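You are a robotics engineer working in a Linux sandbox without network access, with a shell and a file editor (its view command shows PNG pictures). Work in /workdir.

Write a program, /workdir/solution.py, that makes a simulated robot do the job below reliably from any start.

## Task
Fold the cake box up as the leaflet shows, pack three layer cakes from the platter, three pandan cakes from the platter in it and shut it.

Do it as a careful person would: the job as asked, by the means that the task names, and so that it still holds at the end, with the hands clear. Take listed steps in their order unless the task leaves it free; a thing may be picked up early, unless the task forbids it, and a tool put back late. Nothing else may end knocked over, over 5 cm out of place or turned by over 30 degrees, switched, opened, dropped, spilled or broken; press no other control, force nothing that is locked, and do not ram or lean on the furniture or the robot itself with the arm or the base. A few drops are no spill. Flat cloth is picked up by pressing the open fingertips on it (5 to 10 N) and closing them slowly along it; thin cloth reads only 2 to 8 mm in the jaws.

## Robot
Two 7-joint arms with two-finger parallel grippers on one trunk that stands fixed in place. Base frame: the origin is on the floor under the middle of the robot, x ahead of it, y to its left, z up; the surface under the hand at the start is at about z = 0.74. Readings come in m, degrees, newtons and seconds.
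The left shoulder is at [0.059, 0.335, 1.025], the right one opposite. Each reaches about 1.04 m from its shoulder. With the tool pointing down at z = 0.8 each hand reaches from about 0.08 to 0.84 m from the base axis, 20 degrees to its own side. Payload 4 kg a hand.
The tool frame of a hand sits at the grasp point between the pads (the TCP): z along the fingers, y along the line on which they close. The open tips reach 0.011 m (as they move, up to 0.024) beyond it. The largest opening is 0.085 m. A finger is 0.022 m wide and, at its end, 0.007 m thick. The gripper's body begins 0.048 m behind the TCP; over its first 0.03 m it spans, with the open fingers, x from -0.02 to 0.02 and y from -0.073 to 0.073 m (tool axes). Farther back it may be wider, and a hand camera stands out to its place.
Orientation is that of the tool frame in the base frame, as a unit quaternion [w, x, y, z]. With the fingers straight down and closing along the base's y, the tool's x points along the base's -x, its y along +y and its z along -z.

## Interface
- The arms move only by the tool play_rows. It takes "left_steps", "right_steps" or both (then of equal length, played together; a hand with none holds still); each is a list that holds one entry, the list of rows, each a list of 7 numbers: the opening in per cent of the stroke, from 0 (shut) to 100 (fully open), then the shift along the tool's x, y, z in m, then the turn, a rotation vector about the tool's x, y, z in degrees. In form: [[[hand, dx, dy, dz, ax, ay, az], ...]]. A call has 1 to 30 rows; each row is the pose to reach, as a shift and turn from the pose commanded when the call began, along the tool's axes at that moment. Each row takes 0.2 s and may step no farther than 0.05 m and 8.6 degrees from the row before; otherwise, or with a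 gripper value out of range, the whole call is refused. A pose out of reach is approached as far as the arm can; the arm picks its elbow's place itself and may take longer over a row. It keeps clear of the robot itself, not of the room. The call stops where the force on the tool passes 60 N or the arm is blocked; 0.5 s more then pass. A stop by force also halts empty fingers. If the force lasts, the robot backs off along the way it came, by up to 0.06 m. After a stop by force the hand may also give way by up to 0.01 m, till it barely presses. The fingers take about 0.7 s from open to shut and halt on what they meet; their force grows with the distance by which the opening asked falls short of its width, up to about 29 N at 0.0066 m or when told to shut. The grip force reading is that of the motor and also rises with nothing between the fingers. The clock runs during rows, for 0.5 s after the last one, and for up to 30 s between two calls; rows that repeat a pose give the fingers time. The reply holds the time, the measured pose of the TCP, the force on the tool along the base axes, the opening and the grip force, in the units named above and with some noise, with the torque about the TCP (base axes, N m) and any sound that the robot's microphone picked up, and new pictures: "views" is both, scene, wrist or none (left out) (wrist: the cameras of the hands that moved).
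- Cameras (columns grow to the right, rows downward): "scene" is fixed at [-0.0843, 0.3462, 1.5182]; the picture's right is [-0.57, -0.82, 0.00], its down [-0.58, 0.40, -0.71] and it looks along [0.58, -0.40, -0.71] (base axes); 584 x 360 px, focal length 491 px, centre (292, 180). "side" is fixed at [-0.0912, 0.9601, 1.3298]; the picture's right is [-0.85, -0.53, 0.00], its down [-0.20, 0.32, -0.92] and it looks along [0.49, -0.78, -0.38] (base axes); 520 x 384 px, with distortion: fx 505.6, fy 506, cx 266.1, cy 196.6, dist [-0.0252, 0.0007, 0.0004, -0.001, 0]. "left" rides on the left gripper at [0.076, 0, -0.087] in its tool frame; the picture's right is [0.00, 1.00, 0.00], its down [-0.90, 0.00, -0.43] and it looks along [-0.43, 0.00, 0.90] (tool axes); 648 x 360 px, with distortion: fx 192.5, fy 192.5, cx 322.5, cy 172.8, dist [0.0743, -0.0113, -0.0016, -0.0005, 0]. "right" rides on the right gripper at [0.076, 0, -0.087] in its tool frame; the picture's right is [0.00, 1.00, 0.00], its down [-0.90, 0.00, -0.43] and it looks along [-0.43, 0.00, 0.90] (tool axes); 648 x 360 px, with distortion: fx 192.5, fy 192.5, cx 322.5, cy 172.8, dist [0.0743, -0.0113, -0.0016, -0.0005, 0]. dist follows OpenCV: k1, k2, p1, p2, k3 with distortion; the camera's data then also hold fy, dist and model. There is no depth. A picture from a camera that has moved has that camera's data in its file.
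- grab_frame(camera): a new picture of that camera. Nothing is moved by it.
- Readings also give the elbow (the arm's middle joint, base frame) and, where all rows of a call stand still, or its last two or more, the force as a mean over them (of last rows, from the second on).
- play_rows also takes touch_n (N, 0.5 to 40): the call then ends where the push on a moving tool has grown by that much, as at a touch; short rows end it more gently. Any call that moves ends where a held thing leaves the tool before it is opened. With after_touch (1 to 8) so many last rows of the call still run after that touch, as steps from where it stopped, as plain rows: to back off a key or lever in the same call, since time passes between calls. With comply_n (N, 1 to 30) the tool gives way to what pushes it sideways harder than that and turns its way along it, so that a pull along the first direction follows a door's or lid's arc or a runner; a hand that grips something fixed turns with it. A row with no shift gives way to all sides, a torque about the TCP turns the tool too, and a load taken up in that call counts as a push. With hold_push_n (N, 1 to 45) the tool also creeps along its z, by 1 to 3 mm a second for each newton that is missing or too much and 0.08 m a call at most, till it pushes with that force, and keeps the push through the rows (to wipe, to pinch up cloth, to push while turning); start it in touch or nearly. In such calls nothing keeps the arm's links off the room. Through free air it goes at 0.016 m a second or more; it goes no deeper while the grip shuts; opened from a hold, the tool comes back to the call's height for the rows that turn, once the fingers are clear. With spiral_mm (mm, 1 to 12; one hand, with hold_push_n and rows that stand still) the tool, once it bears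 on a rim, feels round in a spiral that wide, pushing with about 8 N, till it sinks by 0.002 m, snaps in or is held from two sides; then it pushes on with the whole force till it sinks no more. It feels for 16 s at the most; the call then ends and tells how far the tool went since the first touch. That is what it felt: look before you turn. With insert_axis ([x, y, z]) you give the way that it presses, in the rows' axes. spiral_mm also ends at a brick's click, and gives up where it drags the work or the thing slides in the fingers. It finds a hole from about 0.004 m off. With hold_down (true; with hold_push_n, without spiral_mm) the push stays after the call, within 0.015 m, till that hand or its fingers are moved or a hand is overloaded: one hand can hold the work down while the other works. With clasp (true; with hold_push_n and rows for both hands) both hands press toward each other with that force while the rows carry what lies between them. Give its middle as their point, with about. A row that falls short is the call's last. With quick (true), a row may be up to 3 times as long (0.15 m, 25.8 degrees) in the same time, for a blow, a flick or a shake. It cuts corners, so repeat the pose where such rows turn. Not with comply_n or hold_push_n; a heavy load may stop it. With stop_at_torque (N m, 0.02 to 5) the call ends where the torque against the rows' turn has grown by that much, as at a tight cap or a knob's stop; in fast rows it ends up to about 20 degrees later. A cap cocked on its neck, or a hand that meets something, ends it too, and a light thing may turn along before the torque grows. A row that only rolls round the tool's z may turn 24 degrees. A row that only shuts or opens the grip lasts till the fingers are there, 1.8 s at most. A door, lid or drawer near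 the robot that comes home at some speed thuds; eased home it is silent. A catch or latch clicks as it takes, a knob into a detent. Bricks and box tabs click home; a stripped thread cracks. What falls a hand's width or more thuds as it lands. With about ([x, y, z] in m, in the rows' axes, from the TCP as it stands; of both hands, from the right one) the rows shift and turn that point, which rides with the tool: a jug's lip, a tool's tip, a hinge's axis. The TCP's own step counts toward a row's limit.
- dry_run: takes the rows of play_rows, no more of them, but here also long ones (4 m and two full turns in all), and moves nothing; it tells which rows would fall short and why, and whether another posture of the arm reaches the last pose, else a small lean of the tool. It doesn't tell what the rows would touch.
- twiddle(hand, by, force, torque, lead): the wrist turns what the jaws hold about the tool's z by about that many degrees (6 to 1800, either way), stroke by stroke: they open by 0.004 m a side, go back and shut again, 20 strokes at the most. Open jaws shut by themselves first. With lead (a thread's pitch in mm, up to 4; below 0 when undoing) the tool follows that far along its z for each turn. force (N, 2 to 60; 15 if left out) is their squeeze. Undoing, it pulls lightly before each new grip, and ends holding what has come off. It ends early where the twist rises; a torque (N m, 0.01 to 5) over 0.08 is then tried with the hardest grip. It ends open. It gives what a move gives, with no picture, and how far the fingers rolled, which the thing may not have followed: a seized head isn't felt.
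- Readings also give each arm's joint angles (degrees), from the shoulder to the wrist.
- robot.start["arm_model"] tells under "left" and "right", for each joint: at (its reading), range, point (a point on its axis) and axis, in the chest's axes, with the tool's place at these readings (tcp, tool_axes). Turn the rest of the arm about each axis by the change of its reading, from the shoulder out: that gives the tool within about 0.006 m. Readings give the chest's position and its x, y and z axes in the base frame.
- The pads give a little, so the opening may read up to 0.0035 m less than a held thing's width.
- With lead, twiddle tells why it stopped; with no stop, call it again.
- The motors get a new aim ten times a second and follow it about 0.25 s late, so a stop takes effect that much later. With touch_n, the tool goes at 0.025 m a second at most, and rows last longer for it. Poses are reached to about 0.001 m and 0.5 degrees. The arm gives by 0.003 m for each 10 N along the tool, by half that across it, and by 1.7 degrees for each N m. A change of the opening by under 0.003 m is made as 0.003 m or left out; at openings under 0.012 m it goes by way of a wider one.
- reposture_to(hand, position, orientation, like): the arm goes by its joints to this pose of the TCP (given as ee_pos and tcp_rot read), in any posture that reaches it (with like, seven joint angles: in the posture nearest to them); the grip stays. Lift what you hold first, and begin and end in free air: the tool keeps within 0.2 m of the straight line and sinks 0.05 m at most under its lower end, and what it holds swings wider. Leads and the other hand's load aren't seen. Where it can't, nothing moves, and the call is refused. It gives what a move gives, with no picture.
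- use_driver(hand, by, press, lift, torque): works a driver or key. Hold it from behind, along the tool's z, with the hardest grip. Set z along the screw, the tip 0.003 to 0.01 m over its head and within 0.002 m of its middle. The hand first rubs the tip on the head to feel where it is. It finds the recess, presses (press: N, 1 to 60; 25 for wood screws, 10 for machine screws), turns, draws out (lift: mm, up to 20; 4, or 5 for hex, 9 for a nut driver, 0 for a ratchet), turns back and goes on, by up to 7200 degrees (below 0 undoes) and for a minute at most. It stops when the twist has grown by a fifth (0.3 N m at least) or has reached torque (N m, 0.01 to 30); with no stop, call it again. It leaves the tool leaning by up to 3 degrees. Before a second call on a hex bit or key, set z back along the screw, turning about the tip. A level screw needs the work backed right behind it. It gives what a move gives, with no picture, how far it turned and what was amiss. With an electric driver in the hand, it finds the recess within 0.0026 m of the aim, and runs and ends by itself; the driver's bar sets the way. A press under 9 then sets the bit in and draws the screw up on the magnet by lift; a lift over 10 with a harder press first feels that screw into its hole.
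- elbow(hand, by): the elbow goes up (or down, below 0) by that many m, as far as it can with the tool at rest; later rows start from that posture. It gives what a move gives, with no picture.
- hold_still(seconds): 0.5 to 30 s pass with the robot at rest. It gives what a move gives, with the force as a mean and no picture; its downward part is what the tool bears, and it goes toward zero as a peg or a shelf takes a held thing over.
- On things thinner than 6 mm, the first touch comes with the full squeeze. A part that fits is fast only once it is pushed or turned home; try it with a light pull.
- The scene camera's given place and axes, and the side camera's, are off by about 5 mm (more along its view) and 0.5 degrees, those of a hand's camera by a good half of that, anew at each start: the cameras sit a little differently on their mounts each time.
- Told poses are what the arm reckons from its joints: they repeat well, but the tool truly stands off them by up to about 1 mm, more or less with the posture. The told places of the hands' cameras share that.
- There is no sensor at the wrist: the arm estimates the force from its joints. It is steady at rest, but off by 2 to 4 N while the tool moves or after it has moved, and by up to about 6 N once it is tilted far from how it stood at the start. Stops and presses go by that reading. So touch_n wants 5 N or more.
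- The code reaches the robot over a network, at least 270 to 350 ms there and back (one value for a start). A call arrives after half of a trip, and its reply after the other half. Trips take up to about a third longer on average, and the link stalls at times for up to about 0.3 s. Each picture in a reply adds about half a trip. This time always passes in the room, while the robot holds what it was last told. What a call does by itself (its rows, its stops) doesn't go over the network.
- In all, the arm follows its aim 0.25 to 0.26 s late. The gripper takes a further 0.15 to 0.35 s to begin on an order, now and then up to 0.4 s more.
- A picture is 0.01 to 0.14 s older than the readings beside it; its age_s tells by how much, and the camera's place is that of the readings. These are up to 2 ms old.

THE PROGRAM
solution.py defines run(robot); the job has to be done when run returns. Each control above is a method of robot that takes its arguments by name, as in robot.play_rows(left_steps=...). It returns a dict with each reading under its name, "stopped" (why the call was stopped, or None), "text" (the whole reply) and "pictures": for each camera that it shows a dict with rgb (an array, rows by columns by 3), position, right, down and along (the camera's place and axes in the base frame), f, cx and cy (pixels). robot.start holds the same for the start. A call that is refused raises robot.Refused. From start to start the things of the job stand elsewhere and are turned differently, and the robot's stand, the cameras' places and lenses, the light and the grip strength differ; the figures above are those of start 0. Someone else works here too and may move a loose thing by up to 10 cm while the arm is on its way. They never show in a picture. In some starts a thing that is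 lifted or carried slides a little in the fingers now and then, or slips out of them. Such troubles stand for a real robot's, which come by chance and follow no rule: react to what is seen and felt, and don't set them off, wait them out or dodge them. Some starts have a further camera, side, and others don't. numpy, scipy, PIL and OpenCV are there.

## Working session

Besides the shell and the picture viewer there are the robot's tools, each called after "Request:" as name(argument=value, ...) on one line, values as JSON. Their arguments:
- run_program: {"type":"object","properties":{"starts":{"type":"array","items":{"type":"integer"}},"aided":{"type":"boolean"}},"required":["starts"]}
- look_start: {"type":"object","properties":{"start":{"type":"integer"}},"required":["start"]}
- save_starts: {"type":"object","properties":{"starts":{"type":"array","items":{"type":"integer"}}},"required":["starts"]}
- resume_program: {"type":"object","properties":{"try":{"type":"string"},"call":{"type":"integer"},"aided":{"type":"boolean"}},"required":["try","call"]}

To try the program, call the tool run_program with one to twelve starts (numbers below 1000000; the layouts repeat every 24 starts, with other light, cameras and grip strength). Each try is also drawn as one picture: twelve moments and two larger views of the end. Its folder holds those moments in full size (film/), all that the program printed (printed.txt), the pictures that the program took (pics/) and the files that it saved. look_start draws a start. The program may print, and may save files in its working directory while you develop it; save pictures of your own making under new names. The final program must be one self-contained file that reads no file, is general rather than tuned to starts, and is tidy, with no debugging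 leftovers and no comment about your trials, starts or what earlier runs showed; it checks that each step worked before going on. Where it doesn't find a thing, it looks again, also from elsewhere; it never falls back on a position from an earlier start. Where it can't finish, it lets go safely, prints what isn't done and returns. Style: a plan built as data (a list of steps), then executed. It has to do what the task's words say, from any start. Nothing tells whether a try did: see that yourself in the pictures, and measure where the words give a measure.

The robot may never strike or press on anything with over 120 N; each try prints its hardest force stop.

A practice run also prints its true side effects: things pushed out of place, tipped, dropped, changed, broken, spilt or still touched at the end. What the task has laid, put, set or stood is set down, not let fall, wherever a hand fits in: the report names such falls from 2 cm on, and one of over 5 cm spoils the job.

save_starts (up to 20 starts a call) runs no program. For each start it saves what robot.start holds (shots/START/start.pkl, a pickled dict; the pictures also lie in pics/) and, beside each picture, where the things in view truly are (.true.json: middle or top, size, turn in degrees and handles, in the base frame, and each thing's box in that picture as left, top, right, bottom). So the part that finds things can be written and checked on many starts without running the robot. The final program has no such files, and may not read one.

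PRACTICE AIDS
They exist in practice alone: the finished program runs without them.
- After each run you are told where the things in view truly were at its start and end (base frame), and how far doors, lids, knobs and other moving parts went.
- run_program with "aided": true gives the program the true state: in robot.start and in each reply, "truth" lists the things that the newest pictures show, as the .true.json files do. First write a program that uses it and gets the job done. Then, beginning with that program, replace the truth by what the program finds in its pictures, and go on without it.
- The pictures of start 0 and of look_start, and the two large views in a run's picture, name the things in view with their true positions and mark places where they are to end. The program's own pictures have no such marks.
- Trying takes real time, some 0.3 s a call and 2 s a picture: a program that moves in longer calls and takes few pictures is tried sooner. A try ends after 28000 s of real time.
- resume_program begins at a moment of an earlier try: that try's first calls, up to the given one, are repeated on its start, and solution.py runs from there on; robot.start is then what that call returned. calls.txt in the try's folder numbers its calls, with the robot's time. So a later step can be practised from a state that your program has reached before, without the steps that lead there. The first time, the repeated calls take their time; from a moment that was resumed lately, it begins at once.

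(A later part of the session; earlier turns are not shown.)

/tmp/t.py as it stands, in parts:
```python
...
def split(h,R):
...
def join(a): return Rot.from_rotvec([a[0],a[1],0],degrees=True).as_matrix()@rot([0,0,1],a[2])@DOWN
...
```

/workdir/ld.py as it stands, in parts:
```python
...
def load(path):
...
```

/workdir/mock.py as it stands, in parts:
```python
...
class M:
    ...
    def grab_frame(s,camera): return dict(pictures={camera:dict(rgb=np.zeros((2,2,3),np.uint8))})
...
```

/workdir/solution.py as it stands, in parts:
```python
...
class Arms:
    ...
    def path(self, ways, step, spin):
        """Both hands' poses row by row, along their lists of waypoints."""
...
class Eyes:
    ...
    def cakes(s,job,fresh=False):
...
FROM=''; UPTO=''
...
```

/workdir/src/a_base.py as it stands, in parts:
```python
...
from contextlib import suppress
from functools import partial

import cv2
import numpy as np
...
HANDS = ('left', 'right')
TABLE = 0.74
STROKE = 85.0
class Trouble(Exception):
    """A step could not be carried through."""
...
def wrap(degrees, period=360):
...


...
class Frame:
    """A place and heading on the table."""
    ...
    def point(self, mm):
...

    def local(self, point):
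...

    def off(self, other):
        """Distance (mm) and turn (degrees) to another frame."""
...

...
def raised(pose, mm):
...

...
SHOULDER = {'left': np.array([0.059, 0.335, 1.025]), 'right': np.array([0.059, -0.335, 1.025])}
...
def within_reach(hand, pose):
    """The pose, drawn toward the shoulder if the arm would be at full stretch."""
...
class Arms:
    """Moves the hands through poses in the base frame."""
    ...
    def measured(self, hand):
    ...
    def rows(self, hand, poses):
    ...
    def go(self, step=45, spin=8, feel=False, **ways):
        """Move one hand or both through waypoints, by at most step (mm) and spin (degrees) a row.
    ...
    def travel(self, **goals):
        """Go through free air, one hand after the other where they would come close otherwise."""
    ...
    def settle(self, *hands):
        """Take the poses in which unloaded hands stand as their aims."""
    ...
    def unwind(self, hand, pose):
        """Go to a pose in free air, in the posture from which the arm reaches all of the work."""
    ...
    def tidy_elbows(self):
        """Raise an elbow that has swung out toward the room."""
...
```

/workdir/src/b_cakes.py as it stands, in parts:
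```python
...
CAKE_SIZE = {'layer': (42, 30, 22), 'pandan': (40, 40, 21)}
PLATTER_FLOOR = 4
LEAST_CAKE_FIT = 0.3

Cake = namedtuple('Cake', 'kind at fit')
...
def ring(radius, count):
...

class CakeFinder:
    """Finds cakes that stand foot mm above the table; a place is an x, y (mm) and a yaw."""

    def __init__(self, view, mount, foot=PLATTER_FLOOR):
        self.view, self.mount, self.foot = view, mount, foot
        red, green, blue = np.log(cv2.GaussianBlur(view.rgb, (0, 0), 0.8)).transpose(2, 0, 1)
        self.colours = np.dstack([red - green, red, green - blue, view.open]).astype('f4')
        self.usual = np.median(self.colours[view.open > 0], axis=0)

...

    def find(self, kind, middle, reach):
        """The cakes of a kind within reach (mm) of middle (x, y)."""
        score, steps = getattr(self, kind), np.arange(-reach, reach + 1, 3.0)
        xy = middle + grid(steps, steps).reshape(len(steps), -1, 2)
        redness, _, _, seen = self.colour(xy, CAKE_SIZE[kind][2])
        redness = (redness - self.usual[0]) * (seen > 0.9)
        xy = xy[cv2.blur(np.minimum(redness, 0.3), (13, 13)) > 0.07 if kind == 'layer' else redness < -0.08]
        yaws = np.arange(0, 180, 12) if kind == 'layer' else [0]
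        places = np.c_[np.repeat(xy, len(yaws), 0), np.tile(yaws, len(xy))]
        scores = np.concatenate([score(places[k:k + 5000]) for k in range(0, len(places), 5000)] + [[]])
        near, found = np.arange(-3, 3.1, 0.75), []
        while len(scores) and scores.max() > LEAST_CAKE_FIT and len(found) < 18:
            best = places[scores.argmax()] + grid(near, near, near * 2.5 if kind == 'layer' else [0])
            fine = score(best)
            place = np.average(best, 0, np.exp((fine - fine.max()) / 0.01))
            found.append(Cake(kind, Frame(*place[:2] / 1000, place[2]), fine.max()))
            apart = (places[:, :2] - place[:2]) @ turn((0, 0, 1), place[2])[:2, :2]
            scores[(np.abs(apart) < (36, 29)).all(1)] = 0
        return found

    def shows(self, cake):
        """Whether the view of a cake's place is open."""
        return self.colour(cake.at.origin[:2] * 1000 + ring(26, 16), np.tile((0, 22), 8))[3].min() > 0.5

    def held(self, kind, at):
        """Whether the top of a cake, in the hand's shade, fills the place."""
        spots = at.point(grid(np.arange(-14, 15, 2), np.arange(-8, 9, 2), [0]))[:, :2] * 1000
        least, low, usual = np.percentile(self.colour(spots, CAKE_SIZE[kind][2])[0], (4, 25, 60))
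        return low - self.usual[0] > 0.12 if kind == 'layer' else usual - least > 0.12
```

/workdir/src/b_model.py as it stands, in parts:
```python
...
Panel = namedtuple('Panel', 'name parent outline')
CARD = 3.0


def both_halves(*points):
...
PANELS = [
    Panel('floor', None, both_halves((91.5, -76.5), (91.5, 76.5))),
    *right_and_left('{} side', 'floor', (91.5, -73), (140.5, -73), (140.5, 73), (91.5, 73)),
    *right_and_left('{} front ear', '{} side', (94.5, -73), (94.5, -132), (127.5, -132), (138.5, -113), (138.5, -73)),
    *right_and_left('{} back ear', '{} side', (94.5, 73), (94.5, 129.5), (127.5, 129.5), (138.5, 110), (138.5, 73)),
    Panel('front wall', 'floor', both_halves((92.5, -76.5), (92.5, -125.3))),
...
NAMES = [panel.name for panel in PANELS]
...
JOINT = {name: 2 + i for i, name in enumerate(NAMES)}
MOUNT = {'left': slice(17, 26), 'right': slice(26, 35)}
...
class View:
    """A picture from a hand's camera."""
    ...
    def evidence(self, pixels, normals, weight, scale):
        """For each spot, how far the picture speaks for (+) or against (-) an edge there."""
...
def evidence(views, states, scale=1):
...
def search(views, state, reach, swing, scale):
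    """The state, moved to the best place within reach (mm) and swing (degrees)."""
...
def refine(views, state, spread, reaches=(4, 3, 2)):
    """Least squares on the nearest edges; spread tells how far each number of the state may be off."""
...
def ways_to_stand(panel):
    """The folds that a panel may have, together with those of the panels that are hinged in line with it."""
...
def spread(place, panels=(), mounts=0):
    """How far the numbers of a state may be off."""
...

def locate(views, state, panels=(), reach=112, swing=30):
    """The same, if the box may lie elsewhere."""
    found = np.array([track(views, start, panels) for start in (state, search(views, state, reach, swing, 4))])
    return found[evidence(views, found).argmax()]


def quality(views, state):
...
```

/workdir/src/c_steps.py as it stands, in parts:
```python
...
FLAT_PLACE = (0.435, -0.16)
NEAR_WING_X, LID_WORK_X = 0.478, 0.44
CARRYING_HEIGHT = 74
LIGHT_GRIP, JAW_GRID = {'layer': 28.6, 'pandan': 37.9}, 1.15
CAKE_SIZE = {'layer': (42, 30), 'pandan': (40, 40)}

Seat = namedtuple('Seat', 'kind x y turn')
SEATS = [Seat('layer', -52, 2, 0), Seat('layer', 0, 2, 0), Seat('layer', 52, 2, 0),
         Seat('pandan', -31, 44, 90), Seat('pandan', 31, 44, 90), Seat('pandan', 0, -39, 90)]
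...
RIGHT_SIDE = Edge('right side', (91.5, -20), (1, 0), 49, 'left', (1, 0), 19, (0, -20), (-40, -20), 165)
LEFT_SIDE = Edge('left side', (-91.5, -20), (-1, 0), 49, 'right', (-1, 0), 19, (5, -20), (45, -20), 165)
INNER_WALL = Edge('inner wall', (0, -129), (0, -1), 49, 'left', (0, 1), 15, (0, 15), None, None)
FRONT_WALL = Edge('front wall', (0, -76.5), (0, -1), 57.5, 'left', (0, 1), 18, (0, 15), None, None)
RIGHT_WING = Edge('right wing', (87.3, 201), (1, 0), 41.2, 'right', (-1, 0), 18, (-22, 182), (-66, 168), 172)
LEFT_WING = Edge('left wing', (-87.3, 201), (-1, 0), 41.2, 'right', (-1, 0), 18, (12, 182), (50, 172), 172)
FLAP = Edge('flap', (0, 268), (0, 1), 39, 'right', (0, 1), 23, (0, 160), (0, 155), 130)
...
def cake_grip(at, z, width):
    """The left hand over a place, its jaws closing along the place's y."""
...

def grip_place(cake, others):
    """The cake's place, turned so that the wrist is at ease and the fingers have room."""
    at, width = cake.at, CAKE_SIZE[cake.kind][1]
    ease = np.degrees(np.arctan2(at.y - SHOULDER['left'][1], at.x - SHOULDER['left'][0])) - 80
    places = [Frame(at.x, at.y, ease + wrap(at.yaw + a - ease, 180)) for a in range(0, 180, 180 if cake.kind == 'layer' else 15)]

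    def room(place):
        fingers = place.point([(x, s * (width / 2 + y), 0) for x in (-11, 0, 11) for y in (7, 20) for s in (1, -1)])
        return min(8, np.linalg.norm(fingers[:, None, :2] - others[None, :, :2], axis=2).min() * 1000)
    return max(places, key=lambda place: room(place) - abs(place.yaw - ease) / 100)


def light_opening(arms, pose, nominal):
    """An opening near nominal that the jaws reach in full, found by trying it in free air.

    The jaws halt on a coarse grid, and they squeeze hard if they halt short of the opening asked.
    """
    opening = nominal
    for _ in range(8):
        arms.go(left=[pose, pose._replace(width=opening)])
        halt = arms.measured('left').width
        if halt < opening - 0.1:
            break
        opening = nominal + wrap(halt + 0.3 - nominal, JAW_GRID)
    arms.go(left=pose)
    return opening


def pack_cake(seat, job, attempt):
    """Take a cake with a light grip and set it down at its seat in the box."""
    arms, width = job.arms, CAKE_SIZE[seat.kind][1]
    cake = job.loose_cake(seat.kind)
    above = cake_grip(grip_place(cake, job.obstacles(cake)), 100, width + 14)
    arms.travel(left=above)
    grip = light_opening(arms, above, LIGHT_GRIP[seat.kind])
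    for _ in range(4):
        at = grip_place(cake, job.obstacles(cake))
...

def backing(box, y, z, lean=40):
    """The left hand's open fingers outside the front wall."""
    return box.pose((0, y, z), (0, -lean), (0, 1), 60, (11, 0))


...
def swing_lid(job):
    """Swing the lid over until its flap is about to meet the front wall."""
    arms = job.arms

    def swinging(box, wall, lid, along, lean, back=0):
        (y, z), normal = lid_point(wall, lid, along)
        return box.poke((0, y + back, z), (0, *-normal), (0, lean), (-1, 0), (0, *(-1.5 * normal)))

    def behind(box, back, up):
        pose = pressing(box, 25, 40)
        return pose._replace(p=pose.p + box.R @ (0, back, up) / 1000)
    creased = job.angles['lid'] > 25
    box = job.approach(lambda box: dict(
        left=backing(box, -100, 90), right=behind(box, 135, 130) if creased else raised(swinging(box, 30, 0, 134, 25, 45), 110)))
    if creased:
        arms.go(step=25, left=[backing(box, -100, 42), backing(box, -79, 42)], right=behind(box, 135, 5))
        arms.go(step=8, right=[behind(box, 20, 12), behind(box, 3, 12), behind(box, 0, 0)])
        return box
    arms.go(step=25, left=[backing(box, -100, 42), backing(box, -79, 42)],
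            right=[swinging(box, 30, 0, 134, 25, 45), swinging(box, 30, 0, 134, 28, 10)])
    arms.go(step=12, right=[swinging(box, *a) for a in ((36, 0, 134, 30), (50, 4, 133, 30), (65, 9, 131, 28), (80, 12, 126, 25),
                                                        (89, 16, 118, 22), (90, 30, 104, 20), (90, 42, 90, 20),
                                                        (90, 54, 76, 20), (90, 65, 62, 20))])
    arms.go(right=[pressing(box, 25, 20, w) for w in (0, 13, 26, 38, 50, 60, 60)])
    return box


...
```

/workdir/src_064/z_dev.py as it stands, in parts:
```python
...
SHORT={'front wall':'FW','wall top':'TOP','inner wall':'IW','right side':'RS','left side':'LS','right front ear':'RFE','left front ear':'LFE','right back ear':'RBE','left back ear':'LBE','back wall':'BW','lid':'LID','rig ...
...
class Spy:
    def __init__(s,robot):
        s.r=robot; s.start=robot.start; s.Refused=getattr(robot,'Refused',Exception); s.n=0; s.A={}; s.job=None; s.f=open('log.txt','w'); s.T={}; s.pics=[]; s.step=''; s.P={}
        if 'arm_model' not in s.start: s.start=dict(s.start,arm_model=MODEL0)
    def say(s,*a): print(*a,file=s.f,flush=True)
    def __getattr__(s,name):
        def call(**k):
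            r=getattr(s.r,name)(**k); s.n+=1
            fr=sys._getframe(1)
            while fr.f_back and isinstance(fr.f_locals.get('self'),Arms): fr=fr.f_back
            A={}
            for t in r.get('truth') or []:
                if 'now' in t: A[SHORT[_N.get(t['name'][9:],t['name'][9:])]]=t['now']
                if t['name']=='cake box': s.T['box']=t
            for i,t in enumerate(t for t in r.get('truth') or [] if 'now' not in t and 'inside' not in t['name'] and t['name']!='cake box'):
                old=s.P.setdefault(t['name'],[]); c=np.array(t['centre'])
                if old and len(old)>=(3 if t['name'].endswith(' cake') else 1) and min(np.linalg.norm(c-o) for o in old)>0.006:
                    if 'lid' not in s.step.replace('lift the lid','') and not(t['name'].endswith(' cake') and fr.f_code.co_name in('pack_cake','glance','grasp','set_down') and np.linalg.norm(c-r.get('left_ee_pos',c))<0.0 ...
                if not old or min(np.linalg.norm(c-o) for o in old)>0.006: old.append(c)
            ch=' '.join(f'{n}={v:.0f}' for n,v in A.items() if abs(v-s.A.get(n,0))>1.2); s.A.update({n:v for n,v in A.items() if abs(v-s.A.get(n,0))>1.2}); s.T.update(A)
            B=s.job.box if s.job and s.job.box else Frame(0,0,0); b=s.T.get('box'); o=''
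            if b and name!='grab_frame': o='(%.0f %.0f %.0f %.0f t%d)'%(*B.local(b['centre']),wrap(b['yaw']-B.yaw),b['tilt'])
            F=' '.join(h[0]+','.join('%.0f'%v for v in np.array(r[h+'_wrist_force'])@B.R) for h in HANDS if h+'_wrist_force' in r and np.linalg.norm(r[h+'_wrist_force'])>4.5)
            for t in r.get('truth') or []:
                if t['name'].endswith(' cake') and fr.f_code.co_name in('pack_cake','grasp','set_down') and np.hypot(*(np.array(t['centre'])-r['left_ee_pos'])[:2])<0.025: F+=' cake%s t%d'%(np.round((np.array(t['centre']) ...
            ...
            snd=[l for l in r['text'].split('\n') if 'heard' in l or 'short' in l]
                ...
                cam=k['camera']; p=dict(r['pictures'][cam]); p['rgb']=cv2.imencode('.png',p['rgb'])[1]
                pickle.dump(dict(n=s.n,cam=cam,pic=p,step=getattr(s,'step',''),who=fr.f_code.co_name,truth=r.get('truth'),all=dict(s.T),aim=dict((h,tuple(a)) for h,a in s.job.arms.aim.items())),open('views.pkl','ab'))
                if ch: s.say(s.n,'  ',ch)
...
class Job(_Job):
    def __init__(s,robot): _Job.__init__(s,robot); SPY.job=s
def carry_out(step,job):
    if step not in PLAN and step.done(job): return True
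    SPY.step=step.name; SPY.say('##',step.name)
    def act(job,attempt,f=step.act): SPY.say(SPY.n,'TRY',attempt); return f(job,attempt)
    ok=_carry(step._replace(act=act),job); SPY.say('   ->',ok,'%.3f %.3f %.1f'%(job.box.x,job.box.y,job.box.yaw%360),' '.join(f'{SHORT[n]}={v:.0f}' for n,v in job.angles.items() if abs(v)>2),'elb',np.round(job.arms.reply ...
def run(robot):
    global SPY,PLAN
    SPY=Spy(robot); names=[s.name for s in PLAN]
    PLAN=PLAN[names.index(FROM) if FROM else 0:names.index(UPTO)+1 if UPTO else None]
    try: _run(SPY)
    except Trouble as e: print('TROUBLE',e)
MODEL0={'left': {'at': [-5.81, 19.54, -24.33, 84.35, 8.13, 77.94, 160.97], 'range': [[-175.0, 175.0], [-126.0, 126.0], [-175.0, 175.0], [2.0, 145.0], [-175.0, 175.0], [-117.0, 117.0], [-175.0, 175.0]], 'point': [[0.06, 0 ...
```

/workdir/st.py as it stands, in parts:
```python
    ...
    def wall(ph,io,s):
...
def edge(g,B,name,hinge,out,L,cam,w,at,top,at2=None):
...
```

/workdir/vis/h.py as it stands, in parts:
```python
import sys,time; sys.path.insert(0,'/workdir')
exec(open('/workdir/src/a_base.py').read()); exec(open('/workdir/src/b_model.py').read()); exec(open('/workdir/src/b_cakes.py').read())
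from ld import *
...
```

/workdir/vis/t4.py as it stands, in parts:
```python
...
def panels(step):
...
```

```bash
cd /workdir; cat vis/t5.py vis/t5b.py; cat sm.py lg.sh; cat mock2.py
```

```text
exec(open('/workdir/vis/t4.py').read().split("if __name__")[0])
import glob
RES=[x for f in glob.glob('/tmp/res*.pkl') for x in load(f)[0]]; part=int(sys.argv[1]); rng=np.random.default_rng(part); O=[]
for r,s in RUNS[part::2]:
    V=views(r,s); R=[x for x in RES if x[:2]==(r,s)]; i=0
    while i<len(V):
        if V[i]['who']!='glance': i+=1; continue
        j=i+2 if V[i+1]['who']=='glance' and V[i+1]['cam']!=V[i]['cam'] else i+1
        x=[x for x in R if x[2]<i][-1]; S=x[4]; W=[View(v['cam'],v['pic']) for v in V[i:j]]
        if x[7]>0:
            F=locate(W,S); d=np.hypot(*(F-S)[:2]); g=np.diff(evidence(W,np.array([S,F])))[0]
            a=rng.uniform(0,360); m=rng.uniform(12,100); S2=S.copy(); S2[:3]+=m*cos(a),m*sin(a),rng.uniform(-15,15); F2=locate(W,S2)
            O.append((r,s,i,V[i]['step'],d,(F-S)[2],g,quality(W,S),quality(W,F),m,np.hypot(*(F2-S2)[:2]),np.hypot(*(F2-S)[:2]),np.diff(evidence(W,np.array([S2,F2])))[0],quality(W,S2)))
        i=j
pickle.dump(O,open(f'/tmp/gl{part}.pkl','wb'))
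import pickle,collections,numpy as np
O=pickle.load(open('/tmp/gl0.pkl','rb'))+pickle.load(open('/tmp/gl1.pkl','rb')); G=collections.defaultdict(list)
for o in O: G[o[3][:20]].append(o[4:])
for k,L in G.items():
    L=np.array(L); print('%-21s n%d d %.1f yaw %.1f gain %.0f q %.2f %.2f | lost %d missed %d gain %.0f q2 %.2f'%(k,len(L),L[:,0].max(),abs(L[:,1]).max(),L[:,2].max(),L[:,3].min(),L[:,4].min(),(L[:,7]>5).sum(),(L[:,6]<6).sum(),L[:,8].min(),L[:,9].max()))
for o in O:
    if o[4]>4: print(o[:4],np.round(o[4:9],2))
"""short summary of a batch: per start the steps that took more than one attempt and what was odd"""
import sys,glob,re
for R in sorted(glob.glob(f'/workdir/runs/{int(sys.argv[1]):03d}_*'),key=lambda p:int(p.split('start')[-1])):
    if sys.argv[2:] and R.split('start')[-1] not in sys.argv[2:]: continue
    print('==',R.split('/')[-1]); print(''.join('  > '+l[:150]+'\n' for l in open(R+'/printed.txt').read().split('\n')[-9:] if l),end='')
    try: T=open(R+'/log.txt').read()
    except FileNotFoundError: continue
    last=''
    for blk in ('start\n'+T).split('## '):
        L=blk.strip().split('\n'); tries=sum(1 for l in L if re.match(r'\d+ TRY',l)); last=L[-1] if '->' in L[-1] else last
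        odd=[l[:150] for l in L if ('stopped' in l and 'left the tool' not in l) or 'short' in l or 'thud' in l or ' elbow' in l or 'MOVED' in l or 'ERR' in l]
        if tries>1+('blank' in L[0]) or odd: print(f'  {L[0]} x{tries}'+''.join('\n     '+o for o in odd[:4]))
    print(last[:150])
#!/bin/bash
# lg.sh run start : log without quiet lines
cd /workdir; R=$(ls -d runs/$(printf %03d $1)_start${2:-*} | tail -1); cat $R/printed.txt | tail -8 | cut -c1-200; cut -c1-170 $R/log.txt | grep -vE '^[0-9]+ \S+ +\(-?[01] -?[01] -?[0-9]+ -?[01] t0\) *$'
"""offline check of reach and hand gaps: every step once, at the ideal box places"""
import sys,pickle,json,glob,os,numpy as np
from kin import Kin
src=open('/workdir/solution.py').read(); exec(compile(src,'/workdir/solution.py','exec'))
class M:
    def __init__(s,st):
        s.start=st; s.st=dict(st); s.t=0; s.n=0; s.K={h:Kin(st,h) for h in HANDS}; s.worst={}
    def play_rows(s,**k):
        s.n+=1; fr=sys._getframe(1)
        while fr.f_back and isinstance(fr.f_locals.get('self'),Arms): fr=fr.f_back
        tag=f'{fr.f_code.co_name}:{fr.f_lineno}'; PP={}
        for h in HANDS:
            w,x,y,z=s.st[h+'_tcp_rot']; R=Rotation.from_quat([x,y,z,w]).as_matrix(); p=np.array(s.st[h+'_ee_pos'])
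            if h+'_steps' not in k: PP[h]=[Pose(p,R,s.st[h+'_width']*1000)]*30; continue
            rows=np.array(k[h+'_steps'][0]); assert len(rows)<=30; n=len(rows)
            d=np.diff(np.vstack([np.zeros(7),rows]),axis=0); assert np.linalg.norm(d[:,1:4],axis=1).max()<=0.0501,tag
            Q=Rotation.from_rotvec(np.vstack([np.zeros(3),rows[:,4:]]),degrees=True); assert np.degrees((Q[:-1].inv()*Q[1:]).magnitude()).max()<=8.6,tag
            PP[h]=[Pose(p+R@r[1:4],R@Rotation.from_rotvec(r[4:],degrees=True).as_matrix(),r[0]*0.85) for r in rows]
            for P in PP[h]:
                W=P.p-P.R[:,2]*0.3095; D=np.linalg.norm(W-[0.059,0.335*(1 if h=='left' else -1),1.025])
                if D>0.715: s.note(tag,h+' far',D)
                if D<0.258: s.note(tag,h+' near',-D)
                C,r=hand_balls(P); s.lf=max(getattr(s,'lf',(0,''))[0:2],((C[:,0]+r*1.15-(C[:,2]-0.74)*0.577).max(),tag)); s.wall=min(getattr(s,'wall',(0,'')),((C[:,1]-r).min(),tag))
            P=PP[h][-1]; q=Rotation.from_matrix(P.R).as_quat(); s.st[h+'_ee_pos']=P.p; s.st[h+'_tcp_rot']=[q[3],*q[:3]]; s.st[h+'_width']=P.width/1000
            s.st[h+'_joint angles']=s.K[h].ik(P.p,P.R,s.st[h+'_joint angles'])[0]
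            if 'hold_push_n' in k: s.fix=h
        G=min(hand_gap(a,b) for a,b in zip(PP['left'][:n],PP['right'][:n]))
        if G<0.006: s.note(tag,'gap',-G)
        s.t+=n*0.2+0.8; s.st['stopped']=None; s.st['text']=''; return dict(s.st)
    def note(s,tag,k,v): s.worst[tag,k]=max(s.worst.get((tag,k),-9),v)
    def __getattr__(s,n):
        if n in('lf','wall'): raise AttributeError
        return lambda **k: dict(s.st)
def bear(self,hand,force,rise=0,keep=False): self.go(**{hand:raised(self.aim[hand],rise)})
Arms.bear=bear; _Job.pinch=lambda s,pose: s.arms.go(left=[pose,pose._replace(width=0)])
_Job.check_box=lambda s,h:0; Arms.tip=lambda s,h: np.zeros(3)
for n in map(int,sys.argv[1:]):
    st=pickle.load(open(f'/workdir/shots/{n}/start.pkl','rb')); T={}
    for f in glob.glob(f'/workdir/shots/{n}/pics/*.true.json'):
        for t in json.load(open(f))['things']: T[t['name']]=t
    m=M(st); job=_Job(m); t=T['platter']; F=Frame(*t['centre'][:2],t['yaw']); k=np.linspace(-1,1,40)
    job.platter=np.array([F.point((75*a,120*b,0)) for u in k for a,b in((u,1),(u,-1),(1,u),(-1,u))]); job.box=Frame(*T['cake box']['centre'][:2],T['cake box']['yaw']); job.angles={'front wall':27,'inner wall':0,'lid':int(os.environ.get('LID',0))}; job.park()
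    job.approach=lambda poses: (job.arms.travel(**poses(job.box)),job.box)[1]
    for step in PLAN:
        if 'pack' in step.name: continue
        try: step.act(job,0); job.angles={'front wall':27,'inner wall':0,'lid':int(os.environ.get('LID',0))}; job.park()
        except Trouble as e:
            import traceback; print('  ',step.name,e,[f.lineno for f in traceback.extract_tb(e.__traceback__)][1:3]); job.angles={'front wall':27,'inner wall':0,'lid':int(os.environ.get('LID',0))}; job.park()
    print(n,'flat y %.3f tray y %.3f calls %d time %d'%(job.flat_place().y,job.tray_place(0.478).y,m.n,m.t),'leaf %.3f %s wall %.3f %s'%(*m.lf,*m.wall))
    print('    ','; '.join(f'{t} {k} {abs(v)*1000 if k!="gap" else -v*1000:.0f}' for (t,k),v in m.worst.items()))
```

```bash
cd /workdir; cat > src/b_eyes.py <<'E'


class Eyes:
    """Keeps track of the box through the hands' cameras."""

    def __init__(self, robot):
        self.robot = robot
        self.state = np.zeros(MOUNT['right'].stop)

    def view(self, hand):
        return View(hand, self.robot.grab_frame(camera=hand)['pictures'][hand])

    def views(self, hands=HANDS):
        return [self.view(hand) for hand in hands]

    def box(self):
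        return Frame(*self.state[:2] / 1000, self.state[2])

    def angles(self):
        """Each panel's fold; that of the inner wall is counted from the front wall."""
        angles = {name: self.state[JOINT[name]] for name in NAMES[1:]}
        angles['inner wall'] += angles['wall top']
        return angles

    def expecting(self, box):
        return np.r_[box.x * 1000, box.y * 1000, box.yaw, self.state[3:]]

    def find_blank(self, views, around):
        """Search the table around a place for the flat blank, however it is turned."""
        state = search(views, search(views, self.expecting(around), 220, 180, 5), 24, 9, 2)
        state = refine(views, state, spread(20, mounts=1), (5, 4, 3, 2))
        self.state[:3] = state[:3]
        return quality(views, state) > LEAST_BOX_FIT

    def calibrate(self, views):
        """Find the errors in the cameras' told places from views of the blank with the wrists turned."""
        self.state = refine(views, self.state, spread(20, mounts=1), (6, 5, 4, 3, 2, 2))

    def find_box(self, box, panels, reach):
        """Find the box within reach (mm) of where it is expected, and the folds of these panels."""
        views = self.views()
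        state = locate(views, self.expecting(box), panels, reach)
        found = quality(views, state) > LEAST_BOX_FIT
        if found:
            self.state = state
        return found

    def box_has_moved(self, box, hands):
        views, expected = self.views(hands), self.expecting(box)
        found = locate(views, expected)
        before, now = evidence(views, np.array([expected, found]))
        return np.hypot(*(found - expected)[:2]) > 10 and now > before + 15

    def cake_finder(self, view=None, foot=PLATTER_FLOOR):
        """The left arm's own shift is left in, as that arm both sees and takes the cakes."""
        return CakeFinder(view or self.view('left'), self.state[MOUNT['left']] * np.repeat([1, 1, 0], 3), foot)
E
python3 - <<'E'
import re
p='src/b_model.py'; s=open(p).read()
s=s.replace("CARD = 3.0\n","CARD = 3.0\nLEAST_BOX_FIT = 0.18\n")
s=s.replace('''def locate(views, state, panels=(), reach=112, swing=30):''','''def locate(views, state, panels=(), reach=112):''').replace("search(views, state, reach, swing, 4))])","search(views, state, reach, 30, 4))])")
open(p,'w').write(s)

p='src/b_cakes.py'; s=open(p).read()
s=s.replace("LEAST_CAKE_FIT = 0.3\n","LEAST_CAKE_FIT, SURE_CAKE_FIT = 0.3, 0.62\n")
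s=s.replace("usual - least > 0.12","usual - least > 0.15")
s=s.replace('''class CakeFinder:''','''def contour(at, length, width, rounded=False):
    """Points round a thing on the table."""
    points = ring(1, 120)
    if not rounded:
        points /= np.abs(points).max(1, keepdims=True)
    return at.point(np.c_[points * (length / 2, width / 2), np.zeros(len(points))])


class CakeFinder:''')
s=s.replace('''    def find(self, kind, middle, reach):
        """The cakes of a kind within reach (mm) of middle (x, y)."""''','''    def find(self, kind, middle=(480, 50), reach=330):
        """The cakes of a kind within reach (mm) of middle (x, y), the best fits first."""''')
s=s.replace('''    def shows(self, cake):''','''    def cakes(self):
        return [cake for kind in CAKE_SIZE for cake in self.find(kind)]

    def shows(self, cake):''')
open(p,'w').write(s)

p='src/c_steps.py'; s=open(p).read()
s=s.replace("CAKE_SIZE = {'layer': (42, 30), 'pandan': (40, 40)}\n","")
s=s.replace("creased = job.angles['lid'] > 25","creased = job.angles['back wall'] + job.angles['lid'] > 65")
a=s.index('def grip_place('); b=s.index('def light_opening(')
s=s[:a]+'''def grip_place(cake, obstacles):
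    """The cake's place, turned so that the fingers have room and the wrist is at ease, and that room (mm)."""
    at = cake.at
    ease = np.degrees(np.arctan2(at.y - SHOULDER['left'][1], at.x - SHOULDER['left'][0])) - 80
    turns = range(0, 180, 180 if cake.kind == 'layer' else 15)

    def room(place):
        x, y, _ = np.abs(place.local(obstacles)).T
        return min(28, y[x < 17].min(initial=np.inf) - CAKE_SIZE[cake.kind][1] / 2)
    best = max((Frame(at.x, at.y, ease + wrap(at.yaw + a - ease, 180)) for a in turns),
               key=lambda place: room(place) - abs(place.yaw - ease) / 100)
    return best, room(best)


'''+s[b:]
a=s.index('def pack_cake('); b=s.index('def backing(')
s=s[:a]+'''def hover_over(job, cake):
    """Go down to just above a cake, till it is seen to lie still, and give the poses from which to take it."""
    arms, width = job.arms, CAKE_SIZE[cake.kind][1]
    for _ in range(6):
        at = grip_place(cake, job.obstacles(cake))[0]
        arms.travel(left=cake_grip(at, 100, width + 14))
        arms.go(left=cake_grip(at, 62 if job.near_box(cake, 45) else 45, width + 14))
        before, cake = cake, job.cake_near(cake)
        if cake.at.off(before.at)[0] < 4.5 and abs(wrap(cake.at.yaw - before.at.yaw, 180)) < 10:
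            return cake
    raise Trouble(f'the {cake.kind} cake does not lie still')


def pack_cake(seat, job, attempt):
    """Take a cake with a light grip and set it down at its seat in the box."""
    arms, width = job.arms, CAKE_SIZE[seat.kind][1]
    cake = job.loose_cake(seat.kind)
    above = cake_grip(grip_place(cake, job.obstacles(cake))[0], 100, width + 14)
    arms.travel(left=above)
    grip = light_opening(arms, above, LIGHT_GRIP[seat.kind])
    cake = hover_over(job, cake)
    (at, room), z = grip_place(cake, job.obstacles(cake)), PLATTER_FLOOR + 9
    goal = Frame(*job.box.point((seat.x, seat.y, 0))[:2], job.box.yaw + seat.turn)
    opening = width + 2 * np.clip(room - 11, 3.5, 7)
    arms.go(left=cake_grip(at, 62 if job.near_box(cake, 45) else 45, opening))
    arms.go(feel=True, left=cake_grip(at, z, grip)._replace(width=opening))
    arms.go(left=cake_grip(at, z, grip))
    job.cakes.remove(cake)

    def set_down(place, z):
        with suppress(Trouble):
            arms.go(step=15, left=cake_grip(place, z, grip))
        arms.go(left=arms.aim['left']._replace(width=width + 5))
        arms.go(step=20, left=cake_grip(place, CARRYING_HEIGHT, width + 5))
    try:
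        for place, step in ((at, 20), (goal, 35)):
            arms.go(step=step, left=cake_grip(place, CARRYING_HEIGHT, grip))
            if not job.holds(seat.kind, place):
                raise Trouble('the cake has left the jaws')
        job.check_box(['left'])
    except Trouble:
        arms.go(step=35, left=cake_grip(at, CARRYING_HEIGHT, grip))
        set_down(at, z if job.holds(seat.kind, at) else z + 16)
        raise
    set_down(goal, 12.5)


'''+s[b:]
s=s.replace('"""Go down to just above a cake, till it is seen to lie still, and give the poses from which to take it."""','"""Go down to just above a cake, following it till it is seen to lie still."""')
open(p,'w').write(s)
E
cat > src/d_plan.py <<'E'


# ---------------------------------------------------------------- the job

PLATTER_SIZE = (150, 240)


class Job:
    """What is known of the things on the table, and the moves that all steps share."""

    def __init__(self, robot):
        self.arms = Arms(robot)
        self.eyes = Eyes(robot)
        self.box = None
        self.angles = {}
        self.platter = None
        self.cakes = []

    def survey(self):
        """Find the blank and the platter, and calibrate the hands' cameras on the blank."""
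        arms, eyes = self.arms, self.eyes

        def lookouts(y):
            return {'right': Frame(0.45, y - 0.2, 180).pose((0, 0, 300)), 'left': Frame(0.45, y + 0.17, 180).pose((0, 0, 300))}
        for hand, pose in lookouts(0).items():
            arms.unwind(hand, pose)
        for y in (0, -0.1, 0.15):
            arms.travel(**lookouts(y))
            views = eyes.views()
            if eyes.find_blank(views, Frame(0.46, y - 0.15, 180)):
                break
        else:
            raise Trouble('the blank is not in sight')
        self.box = eyes.box()
        arms.travel(left=within_reach('left', self.box.pose((-25, -150, 235), cam=(-1, 0))),
                    right=within_reach('right', self.box.pose((0, 200, 235), cam=(0, -1))))
        views += eyes.views()
        self.park()
        views += eyes.views()
        eyes.calibrate(views)
        self.box, self.angles = eyes.box(), eyes.angles()
        self.find_platter([view for view in views if view.hand == 'left'])

    def find_platter(self, views):
        """The platter lies under the six cakes, lengthwise along their rows."""
        for view in chain(views, self.views_of_cakes()):
            seen, self.cakes = sorted(self.cakes + self.eyes.cake_finder(view).cakes(), key=lambda c: -c.fit), []
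            for cake in seen:
                if sum(c.kind == cake.kind for c in self.cakes) < 3 and all(c.at.off(cake.at)[0] > 25 for c in self.cakes):
                    self.cakes.append(cake)
            places = np.array([c.at.origin[:2] for c in self.cakes])
            if len(places) == len(SEATS) and view not in views[:-1] and np.abs(places - places.mean(0)).max() < 0.14:
                x, y = np.linalg.svd(places - places.mean(0))[2][0]
                self.platter = Frame(*places.mean(0), np.degrees(np.arctan2(y, x)) - 90)
                return
        raise Trouble('not all of the cakes are in sight')

    def views_of_cakes(self):
        """Look down on the cakes from one side after another."""
        known = [self.platter] if self.platter else [c.at for c in self.cakes] or [Frame(0.5, 0.15, 0)]
        over = Frame(*np.median([(at.x, at.y) for at in known], 0), 180)
        for z in (200, 130):
            for cam in ((1, 0), (0, 1), (-1, 0)):
                self.arms.travel(left=within_reach('left', over.pose((0, 0, z), cam=cam)))
                yield self.eyes.view('left')

    def clear_y(self, x, half_width):
        """The least y of the platter within a strip of the table."""
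        rim = contour(self.platter, *PLATTER_SIZE)
        return rim[np.abs(rim[:, 0] - x) < half_width, 1].min(initial=np.inf)

    def flat_place(self):
        x, y = FLAT_PLACE
        return Frame(x, min(y, self.clear_y(x, 0.05) - 0.228, self.clear_y(x, 0.16) - 0.2), 180)

    def tray_place(self, x):
        return Frame(x, min(0.0, self.clear_y(x, 0.11) - 0.093), 180)

    def let_go(self):
        """Open the jaws that hold card."""
        for hand, aim in self.arms.aim.items():
            width = self.arms.measured(hand).width
            if width > 2.5 and self.arms.grip(hand) > 8:
                self.arms.go(**{hand: aim._replace(width=min(width + 25, STROKE))})

    def lift_hands(self):
        self.arms.go(**{h: raised(aim, max(0, 130 - (aim.p[2] - TABLE) * 1000)) for h, aim in self.arms.aim.items()})

    def park(self, aside=0, z=235):
        """Lift both hands off the work and take them to where they see the whole box."""
        arms = self.arms
        self.lift_hands()
        arms.travel(left=within_reach('left', self.box.pose((25 + aside, -150, z), cam=(1, 0))),
                    right=within_reach('right', self.box.pose((-25 - aside, 185, z), cam=(-1, 0))))
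        arms.tidy_elbows()
        arms.settle(*filter(arms.astray, HANDS))

    def look(self, panels=()):
        """Find the box, the folds of these panels and the cakes, from further places if need be."""
        for aside, z, reach in ((0, 235, 112), (50, 290, 176), (-70, 290, 176)):
            self.park(aside, z)
            views = self.eyes.views()
            if self.eyes.find_box(views, self.box, panels, reach):
                self.box, self.angles = self.eyes.box(), self.eyes.angles()
                self.note_cakes(views[0])
                return
        raise Trouble('the box is not in sight')

    def approach(self, poses):
        """Take the hands to poses(box) and return the box once it is seen to lie there still."""
        goals = poses(self.box)
        self.arms.travel(**goals)
        self.check_box(goals)
        return self.box

    def check_box(self, hands):
        if self.eyes.box_has_moved(self.eyes.views(hands), self.box):
            raise Trouble('the box has been moved')

    def pinch(self, pose):
        """Shut the left hand on the finished front wall."""
        self.arms.go(feel=True, left=pose)
        self.arms.go(left=[pose._replace(width=0)] * 4)
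        if not 7 < self.arms.measured('left').width < 12.5:
            self.arms.go(left=[pose] * 4)
            raise Trouble('the front wall is not between the jaws')

    def near_box(self, cake, margin):
        return (np.abs(self.box.local(cake.at.origin)[:2]) < np.add((90, 76), margin)).all()

    def on_platter(self, cake):
        return (np.abs(self.platter.local(cake.at.origin)[:2]) < np.divide(PLATTER_SIZE, 2)).all()

    def sits_at(self, seat, cake):
        return cake.kind == seat.kind and np.hypot(*(self.box.local(cake.at.origin)[:2] - (seat.x, seat.y))) < 12

    def note_cakes(self, view):
        """Give the cakes that a view shows; those that are hidden in it are remembered too."""
        finder = self.eyes.cake_finder(view)
        seen = [c for c in finder.cakes() if c.fit > SURE_CAKE_FIT or self.on_platter(c) or self.near_box(c, 0)]
        self.cakes = seen + [old for old in self.cakes
                             if not finder.shows(old) and all(old.at.off(c.at)[0] > 25 for c in seen)]
        return seen

    def loose(self, cakes, kind):
        return [c for c in cakes if c.kind == kind and not any(self.sits_at(seat, c) for seat in SEATS)]

    def loose_cake(self, kind):
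        """The next cake to pack: one that lies astray in the box, else the nearest that the fingers have room at."""
        views = self.views_of_cakes()
        while not self.loose(self.cakes, kind):
            view = next(views, None)
            if view is None:
                raise Trouble(f'no {kind} cake is in sight')
            self.note_cakes(view)
        return min(self.loose(self.cakes, kind), key=lambda c: (
            not self.near_box(c, 0), -min(20, grip_place(c, self.obstacles(c))[1]), c.at.off(self.box)[0]))

    def cake_near(self, cake):
        """The same cake in a new picture, or the next one of its kind."""
        self.cakes.remove(cake)
        loose = self.loose(self.note_cakes(self.eyes.view('left')), cake.kind)
        if not loose:
            raise Trouble(f'the {cake.kind} cake is gone')
        return min(loose, key=lambda c: c.at.off(cake.at)[0])

    def obstacles(self, cake):
        """Points on the outlines of the tray and of all other cakes."""
        return np.vstack([contour(self.box, 180, 140), contour(self.box, 186, 156)]
                         + [contour(c.at, *CAKE_SIZE[c.kind][:2], c.kind == 'pandan') for c in self.cakes if c is not cake])

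    def holds(self, kind, place):
        return self.eyes.cake_finder(self.eyes.view('left'), CARRYING_HEIGHT - 9).held(kind, place)


# ---------------------------------------------------------------- the plan

def lies_at(place, slack, job):
    distance, angle = job.box.off(place(job))
    return distance < 9 * slack and angle < 3 * slack


def stands(panel, least, job):
    return job.angles[panel] >= least


def front_locked(job):
    return job.angles['front wall'] > 82 and job.angles['inner wall'] > (145 if job.arms.clicks >= 2 else 170)


def taken(seat, job):
    return any(job.sits_at(seat, cake) for cake in job.cakes)


def lid_down(least, job):
    return job.angles['back wall'] > 80 and job.angles['back wall'] + job.angles['lid'] > least


# A step is worked at till done(job) holds. Before each attempt the step that it needs is seen to,
# and after each attempt the folds of its panels are measured.
Step = namedtuple('Step', 'name act done panels tries needs', defaults=((), 3, None))


def blank_step(slack):
    return Step('lay the blank ready', slide_blank, partial(lies_at, Job.flat_place, slack), tries=5)


def tray_step(x, slack):
    return Step('move the tray', partial(slide_tray, x), partial(lies_at, lambda job: job.tray_place(x), slack))


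def raise_step(edge):
    return Step(f'raise the {edge.panel}', partial(raise_edge, edge), partial(stands, edge.panel, 15), (edge.panel,), 4)


def fold_step(edge, least):
    children = [panel.name for panel in PANELS if panel.parent == edge.panel]
    return Step(f'fold the {edge.panel}', partial(fold_edge, edge), partial(stands, edge.panel, least), (edge.panel, *children))


def ear_step(side, end):
    panel = f"{'right' if side > 0 else 'left'} {'back' if end > 0 else 'front'} ear"
    return Step(f'fold the {panel} in', partial(fold_ear, side, end), partial(stands, panel, 78), (panel,))


def cake_step(number, seat):
    return Step(f'pack {seat.kind} cake {number}', partial(pack_cake, seat), partial(taken, seat), tries=5)


def stage(placing, *steps):
    """Steps for which the box is first put in a place, and put back if it strays far from it."""
    return [placing(slack=1)] + [step._replace(needs=placing(slack=4)) for step in steps]


TUCK_STEP = Step('swing the lid over and tuck its flap in', tuck_lid, partial(lid_down, 165), ('lid',))
PLAN = [
    *stage(blank_step,
           raise_step(RIGHT_SIDE), fold_step(RIGHT_SIDE, 75),
           raise_step(LEFT_SIDE), fold_step(LEFT_SIDE, 75),
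           ear_step(1, 1), ear_step(-1, 1), ear_step(1, -1), ear_step(-1, -1),
           raise_step(INNER_WALL),
           Step('roll the wall top', roll_front, partial(stands, 'inner wall', 75), ('inner wall',)),
           raise_step(FRONT_WALL),
           Step('lock the front wall', lock_front, front_locked, ('rolled wall', 'right side', 'left side'))),
    *stage(partial(tray_step, NEAR_WING_X),
           raise_step(RIGHT_WING), fold_step(RIGHT_WING, 82)),
    *stage(partial(tray_step, LID_WORK_X),
           raise_step(LEFT_WING), fold_step(LEFT_WING, 82),
           raise_step(FLAP), fold_step(FLAP, 52),
           Step('lift the lid', lift_lid, partial(stands, 'back wall', 27), ('back wall',)),
           *[cake_step(n % 3 + 1, seat) for n, seat in enumerate(SEATS)],
           TUCK_STEP),
    Step('press the lid home', press_lid, partial(lid_down, 177), ('lid',), needs=TUCK_STEP),
]


def carry_out(step, job):
    """Work at a step until it is seen to be done."""
    for attempt in range(step.tries):
        if step.done(job):
            return True
        if step.needs and not carry_out(step.needs, job):
            return False
        try:
            step.act(job, attempt)
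        except Trouble as trouble:
            print(f'{step.name}: {trouble}')
            job.let_go()
        job.look(step.panels)
    return step.done(job)


def run(robot):
    job, left = Job(robot), list(PLAN)
    try:
        job.survey()
        while left and carry_out(left[0], job):
            left.pop(0)
    except Trouble as trouble:
        print(trouble)
        with suppress(Trouble):
            job.let_go()
            job.lift_hands()
    if left:
        print('Not done:', '; '.join(step.name for step in left))
E
python3 - <<'E'
p='/workdir/src/b_eyes.py'; s=open(p).read()
s=s.replace('''    def find_box(self, box, panels, reach):
        """Find the box within reach (mm) of where it is expected, and the folds of these panels."""
        views = self.views()
''','''    def find_box(self, views, box, panels, reach):
        """Find the box within reach (mm) of where it is expected, and the folds of these panels."""
''').replace('''    def box_has_moved(self, box, hands):
        views, expected = self.views(hands), self.expecting(box)
''','''    def box_has_moved(self, views, box):
        expected = self.expecting(box)
''').replace("def cake_finder(self, view=None, foot=PLATTER_FLOOR):","def cake_finder(self, view, foot=PLATTER_FLOOR):").replace("CakeFinder(view or self.view('left'), ","CakeFinder(view, ")
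open(p,'w').write(s)
p='/workdir/src/a_base.py'; s=open(p).read()
s=s.replace("from functools import partial\n","from functools import partial\nfrom itertools import chain\n"); open(p,'w').write(s)
E
cat > mk.sh <<'E'
#!/bin/bash
# usage: mk.sh final | mk.sh dev FROM UPTO
cd /workdir; cat src/a_base.py src/b_model.py src/b_cakes.py src/b_eyes.py src/c_steps.py src/d_plan.py > solution.py
if [ "$1" = dev ]; then cat src/z_dev.py >> solution.py; echo "FROM='$2'; UPTO='$3'" >> solution.py; fi
E
grep -n "cake_near\|find_platter" -A0 src/*.py
```

```text
src/c_steps.py:309:        before, cake = cake, job.cake_near(cake)
--
src/d_plan.py:42:        self.find_platter([view for view in views if view.hand == 'left'])
--
src/d_plan.py:44:    def find_platter(self, views):
--
src/d_plan.py:159:    def cake_near(self, cake):
```

```bash
cd /workdir; python3 - <<'E'
p='src/d_plan.py'; s=open(p).read()
s=s.replace('''        """Give the cakes that a view shows; those that are hidden in it are remembered too."""''','''        """Give the cakes that a view shows; those that are packed or hidden in it are remembered too."""''')
s=s.replace('''        self.cakes = seen + [old for old in self.cakes
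                             if not finder.shows(old) and all(old.at.off(c.at)[0] > 25 for c in seen)]
''','''        self.cakes = seen + [old for old in self.cakes if (self.packed(old) or not finder.shows(old))
                             and all(old.at.off(c.at)[0] > 25 for c in seen)]
''')
s=s.replace('''    def note_cakes(''','''    def packed(self, cake):
        return any(self.sits_at(seat, cake) for seat in SEATS)

    def taken(self, seat):
        return any(self.sits_at(seat, cake) for cake in self.cakes)

    def note_cakes(''')
s=s.replace("if c.kind == kind and not any(self.sits_at(seat, c) for seat in SEATS)]","if c.kind == kind and not self.packed(c)]")
s=s.replace('''def taken(seat, job):
    return any(job.sits_at(seat, cake) for cake in job.cakes)


''','').replace("partial(taken, seat)","partial(Job.taken, seat=seat)")
open(p,'w').write(s)
p='src/c_steps.py'; s=open(p).read()
s=s.replace('''    cake = job.loose_cake(seat.kind)
''','''    goal = Frame(*job.box.point((seat.x, seat.y, 0))[:2], job.box.yaw + seat.turn)
    if attempt:
        arms.travel(left=cake_grip(goal, 110, STROKE))
        job.note_cakes(job.eyes.view('left'))
        if job.taken(seat):
            return
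    cake = job.loose_cake(seat.kind)
''').replace('''PLATTER_FLOOR + 9
    goal = Frame(*job.box.point((seat.x, seat.y, 0))[:2], job.box.yaw + seat.turn)
''','''PLATTER_FLOOR + 9
''')
open(p,'w').write(s)
p='src/z_dev.py'; s=open(p).read()
s=s.replace("while fr.f_back and isinstance(fr.f_locals.get('self'),Arms): fr=fr.f_back","while fr.f_back and (isinstance(fr.f_locals.get('self'),(Arms,Eyes)) or fr.f_code.co_name[0]=='<'): fr=fr.f_back")
s=s.replace("('pack_cake','glance','grasp','set_down')","('pack_cake','holds','check_box','set_down')")
s=s.replace("all=dict(s.T),","all=dict(s.T),state=s.job.eyes.state.copy(),box=s.job.box and (s.job.box.x,s.job.box.y,s.job.box.yaw),")
s=s.replace('''    def __init__(s,robot): _Job.__init__(s,robot); SPY.job=s
''','''    def __init__(s,robot): _Job.__init__(s,robot); SPY.job=s
    def survey(s):
        if FROM:
            s.eyes.state=np.array(STATE); s.box,s.angles=s.eyes.box(),s.eyes.angles(); s.platter=Frame(*PLATTER); return s.look()
        _Job.survey(s); SPY.say('survey',np.round(s.eyes.state,2).tolist(),(s.platter.x,s.platter.y,s.platter.yaw),[(c.kind[0],round(c.fit,2)) for c in s.cakes])
    def look(s,panels=()):
        old=s.box; _Job.look(s,panels); T=SPY.T; o=''
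        if 'box' in T:
            e=[*s.box.local(T['box']['centre'])[:2],wrap(T['box']['yaw']-s.box.yaw)]
            if max(map(abs,e[:2]))>3.2 or abs(e[2])>1.3: o+=' ERR %.1f %.1f %.1f'%tuple(e)
            for n in (k for p in panels for k in ways_to_stand(p)):
                t=T.get(SHORT[n],0)+(n=='inner wall')*T.get('TOP',0)
                if n not in('wall top','back wall') and abs(t-s.angles[n])>9: o+=' ERR %s %.0f true %.0f'%(n,s.angles[n],t)
        SPY.say(SPY.n,'look q%.2f'%QUAL[-1],'shift %.0f %.1f'%old.off(s.box),o,' '.join('%s%.0f,%.0f:%.2f'%(c.kind[0],*s.box.local(c.at.origin)[:2],c.fit) for c in s.cakes) if 'pack' in SPY.step else '')
        SPY.states.append((SPY.n,s.eyes.state.copy())); pickle.dump(SPY.states,open('states.pkl','wb'))
    def cake_near(s,cake):
        c=_Job.cake_near(s,cake); SPY.say(SPY.n,'cake moved by %.1f'%c.at.off(cake.at)[0],'fit %.2f'%c.fit,'room %.0f'%grip_place(c,s.obstacles(c))[1]); return c
QUAL=[]; _quality=quality
def quality(views,state): QUAL.append(_quality(views,state)); return QUAL[-1]
''').replace("s.step=''; s.P={}","s.step=''; s.P={}; s.states=[]")
open(p,'w').write(s)
E
./mk.sh dev "" ""; python3 -m pyflakes solution.py 2>/dev/null | head; cat > vis/replay.py <<'E'
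"""smoke test of survey/look code on recorded pictures"""
import sys,pickle; sys.path.insert(0,'/workdir')
from ld import *
import subprocess
src=''.join(open('/workdir/src/'+f+'.py').read() for f in 'a_base b_model b_cakes b_eyes c_steps d_plan'.split()); exec(compile(src,'sol','exec'))
V=views(57,int(sys.argv[1])); st=pickle.load(open('/workdir/shots/1/start.pkl','rb'))
class R:
    start=st; Refused=Exception; i=0
    def grab_frame(s,camera):
        while V[s.i]['cam']!=camera: s.i+=1
        s.i+=1; return dict(pictures={camera:V[s.i-1]['pic']})
for n in 'unwind travel go tidy_elbows'.split(): setattr(Arms,n,lambda *a,**k:None)
r=R(); job=Job(r); job.survey(); print(job.eyes.state.round(1),vars(job.platter),[(c.kind,c.fit) for c in job.cakes]); print(vars(job.flat_place()))
job.check_box(HANDS)
for i,v in enumerate(V):
    if 'pack' in v['step']: break
r.i=i-2; b=v['all']['box']; job.box=Frame(*b['centre'][:2],b['yaw'])
SH={'front wall':'FW','wall top':'TOP','inner wall':'IW','right side':'RS','left side':'LS','right front ear':'RFE','left front ear':'LFE','right back ear':'RBE','left back ear':'LBE','lid':'LID','right wing':'RW','left wing':'LW','flap':'FL'}
for n,k in SH.items(): job.eyes.state[JOINT[n]]=v['all'].get(k,0)
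job.look(('back wall',)); print(job.angles,[(c.kind,round(c.fit,2)) for c in job.cakes])
Arms.measured=lambda s,h: s.aim[h]._replace(width=0)
pack_cake(SEATS[0],job,0) if 0 else None
c=job.loose_cake('layer'); print(c.at.origin,grip_place(c,job.obstacles(c))[1]); c=job.cake_near(c); print(c.at.origin,c.fit); print([s.done(job) for s in PLAN])
E
python3 vis/replay.py 21
```

```text
[ 5.185e+02 -3.188e+02  1.677e+02  0.000e+00  0.000e+00  0.000e+00
  0.000e+00  0.000e+00  0.000e+00  0.000e+00  0.000e+00  0.000e+00
  0.000e+00  0.000e+00  0.000e+00  0.000e+00  0.000e+00 -1.000e-01
 -1.300e+00  2.400e+00 -2.000e-01  2.000e-01 -1.000e-01  1.000e-01
 -1.500e+00 -4.000e-01 -7.000e-01 -1.600e+00  3.000e-01 -1.000e-01
  1.000e-01 -1.000e-01 -1.000e-01  1.500e+00 -1.000e-01] {'x': np.float64(0.5891664302583762), 'y': np.float64(-0.0092968756213769), 'yaw': np.float64(-67.00828310433087), 'origin': array([ 0.58916643, -0.00929688,  0.74      ]), 'R': array([[ 0.39059805,  0.92056133,  0.        ],
       [-0.92056133,  0.39059805,  0.        ],
       [ 0.        ,  0.        ,  1.        ]])} [('layer', np.float64(0.9248366629083952)), ('layer', np.float64(0.8216871929665407)), ('layer', np.float64(0.7973827505564319)), ('pandan', np.float64(0.7253089547157288)), ('pandan', np.float64(0.6192506551742554)), ('pandan', np.float64(0.4564671516418457))]
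{'x': 0.435, 'y': np.float64(-0.3252107413587263), 'yaw': 180, 'origin': array([ 0.435     , -0.32521074,  0.74      ]), 'R': array([[-1.0000000e+00, -1.2246468e-16,  0.0000000e+00],
       [ 1.2246468e-16, -1.0000000e+00,  0.0000000e+00],
       [ 0.0000000e+00,  0.0000000e+00,  1.0000000e+00]])}
{'right side': np.float64(89.8), 'left side': np.float64(89.8), 'right front ear': np.float64(89.6), 'left front ear': np.float64(89.6), 'right back ear': np.float64(92.0), 'left back ear': np.float64(91.3), 'front wall': np.float64(89.4), 'wall top': np.float64(87.2), 'inner wall': np.float64(179.10000000000002), 'back wall': np.float64(35.63724719048516), 'lid': np.float64(0.0), 'right wing': np.float64(91.4), 'left wing': np.float64(92.6), 'flap': np.float64(68.0)} [('pandan', np.float64(0.55)), ('pandan', np.float64(0.49)), ('pandan', np.float64(0.33)), ('layer', np.float64(0.82)), ('layer', np.float64(0.8))]
[ 0.60277857 -0.04056934  0.74      ] 28
[ 0.60231879 -0.04102711  0.74      ] 0.9865119540029101
[np.False_, np.True_, np.True_, np.True_, np.True_, np.True_, np.True_, np.True_, np.True_, np.True_, np.True_, np.True_, np.True_, np.False_, np.True_, np.True_, np.True_, np.True_, np.True_, np.True_, np.True_, np.True_, False, False, False, False, False, False, np.False_, np.False_]
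```

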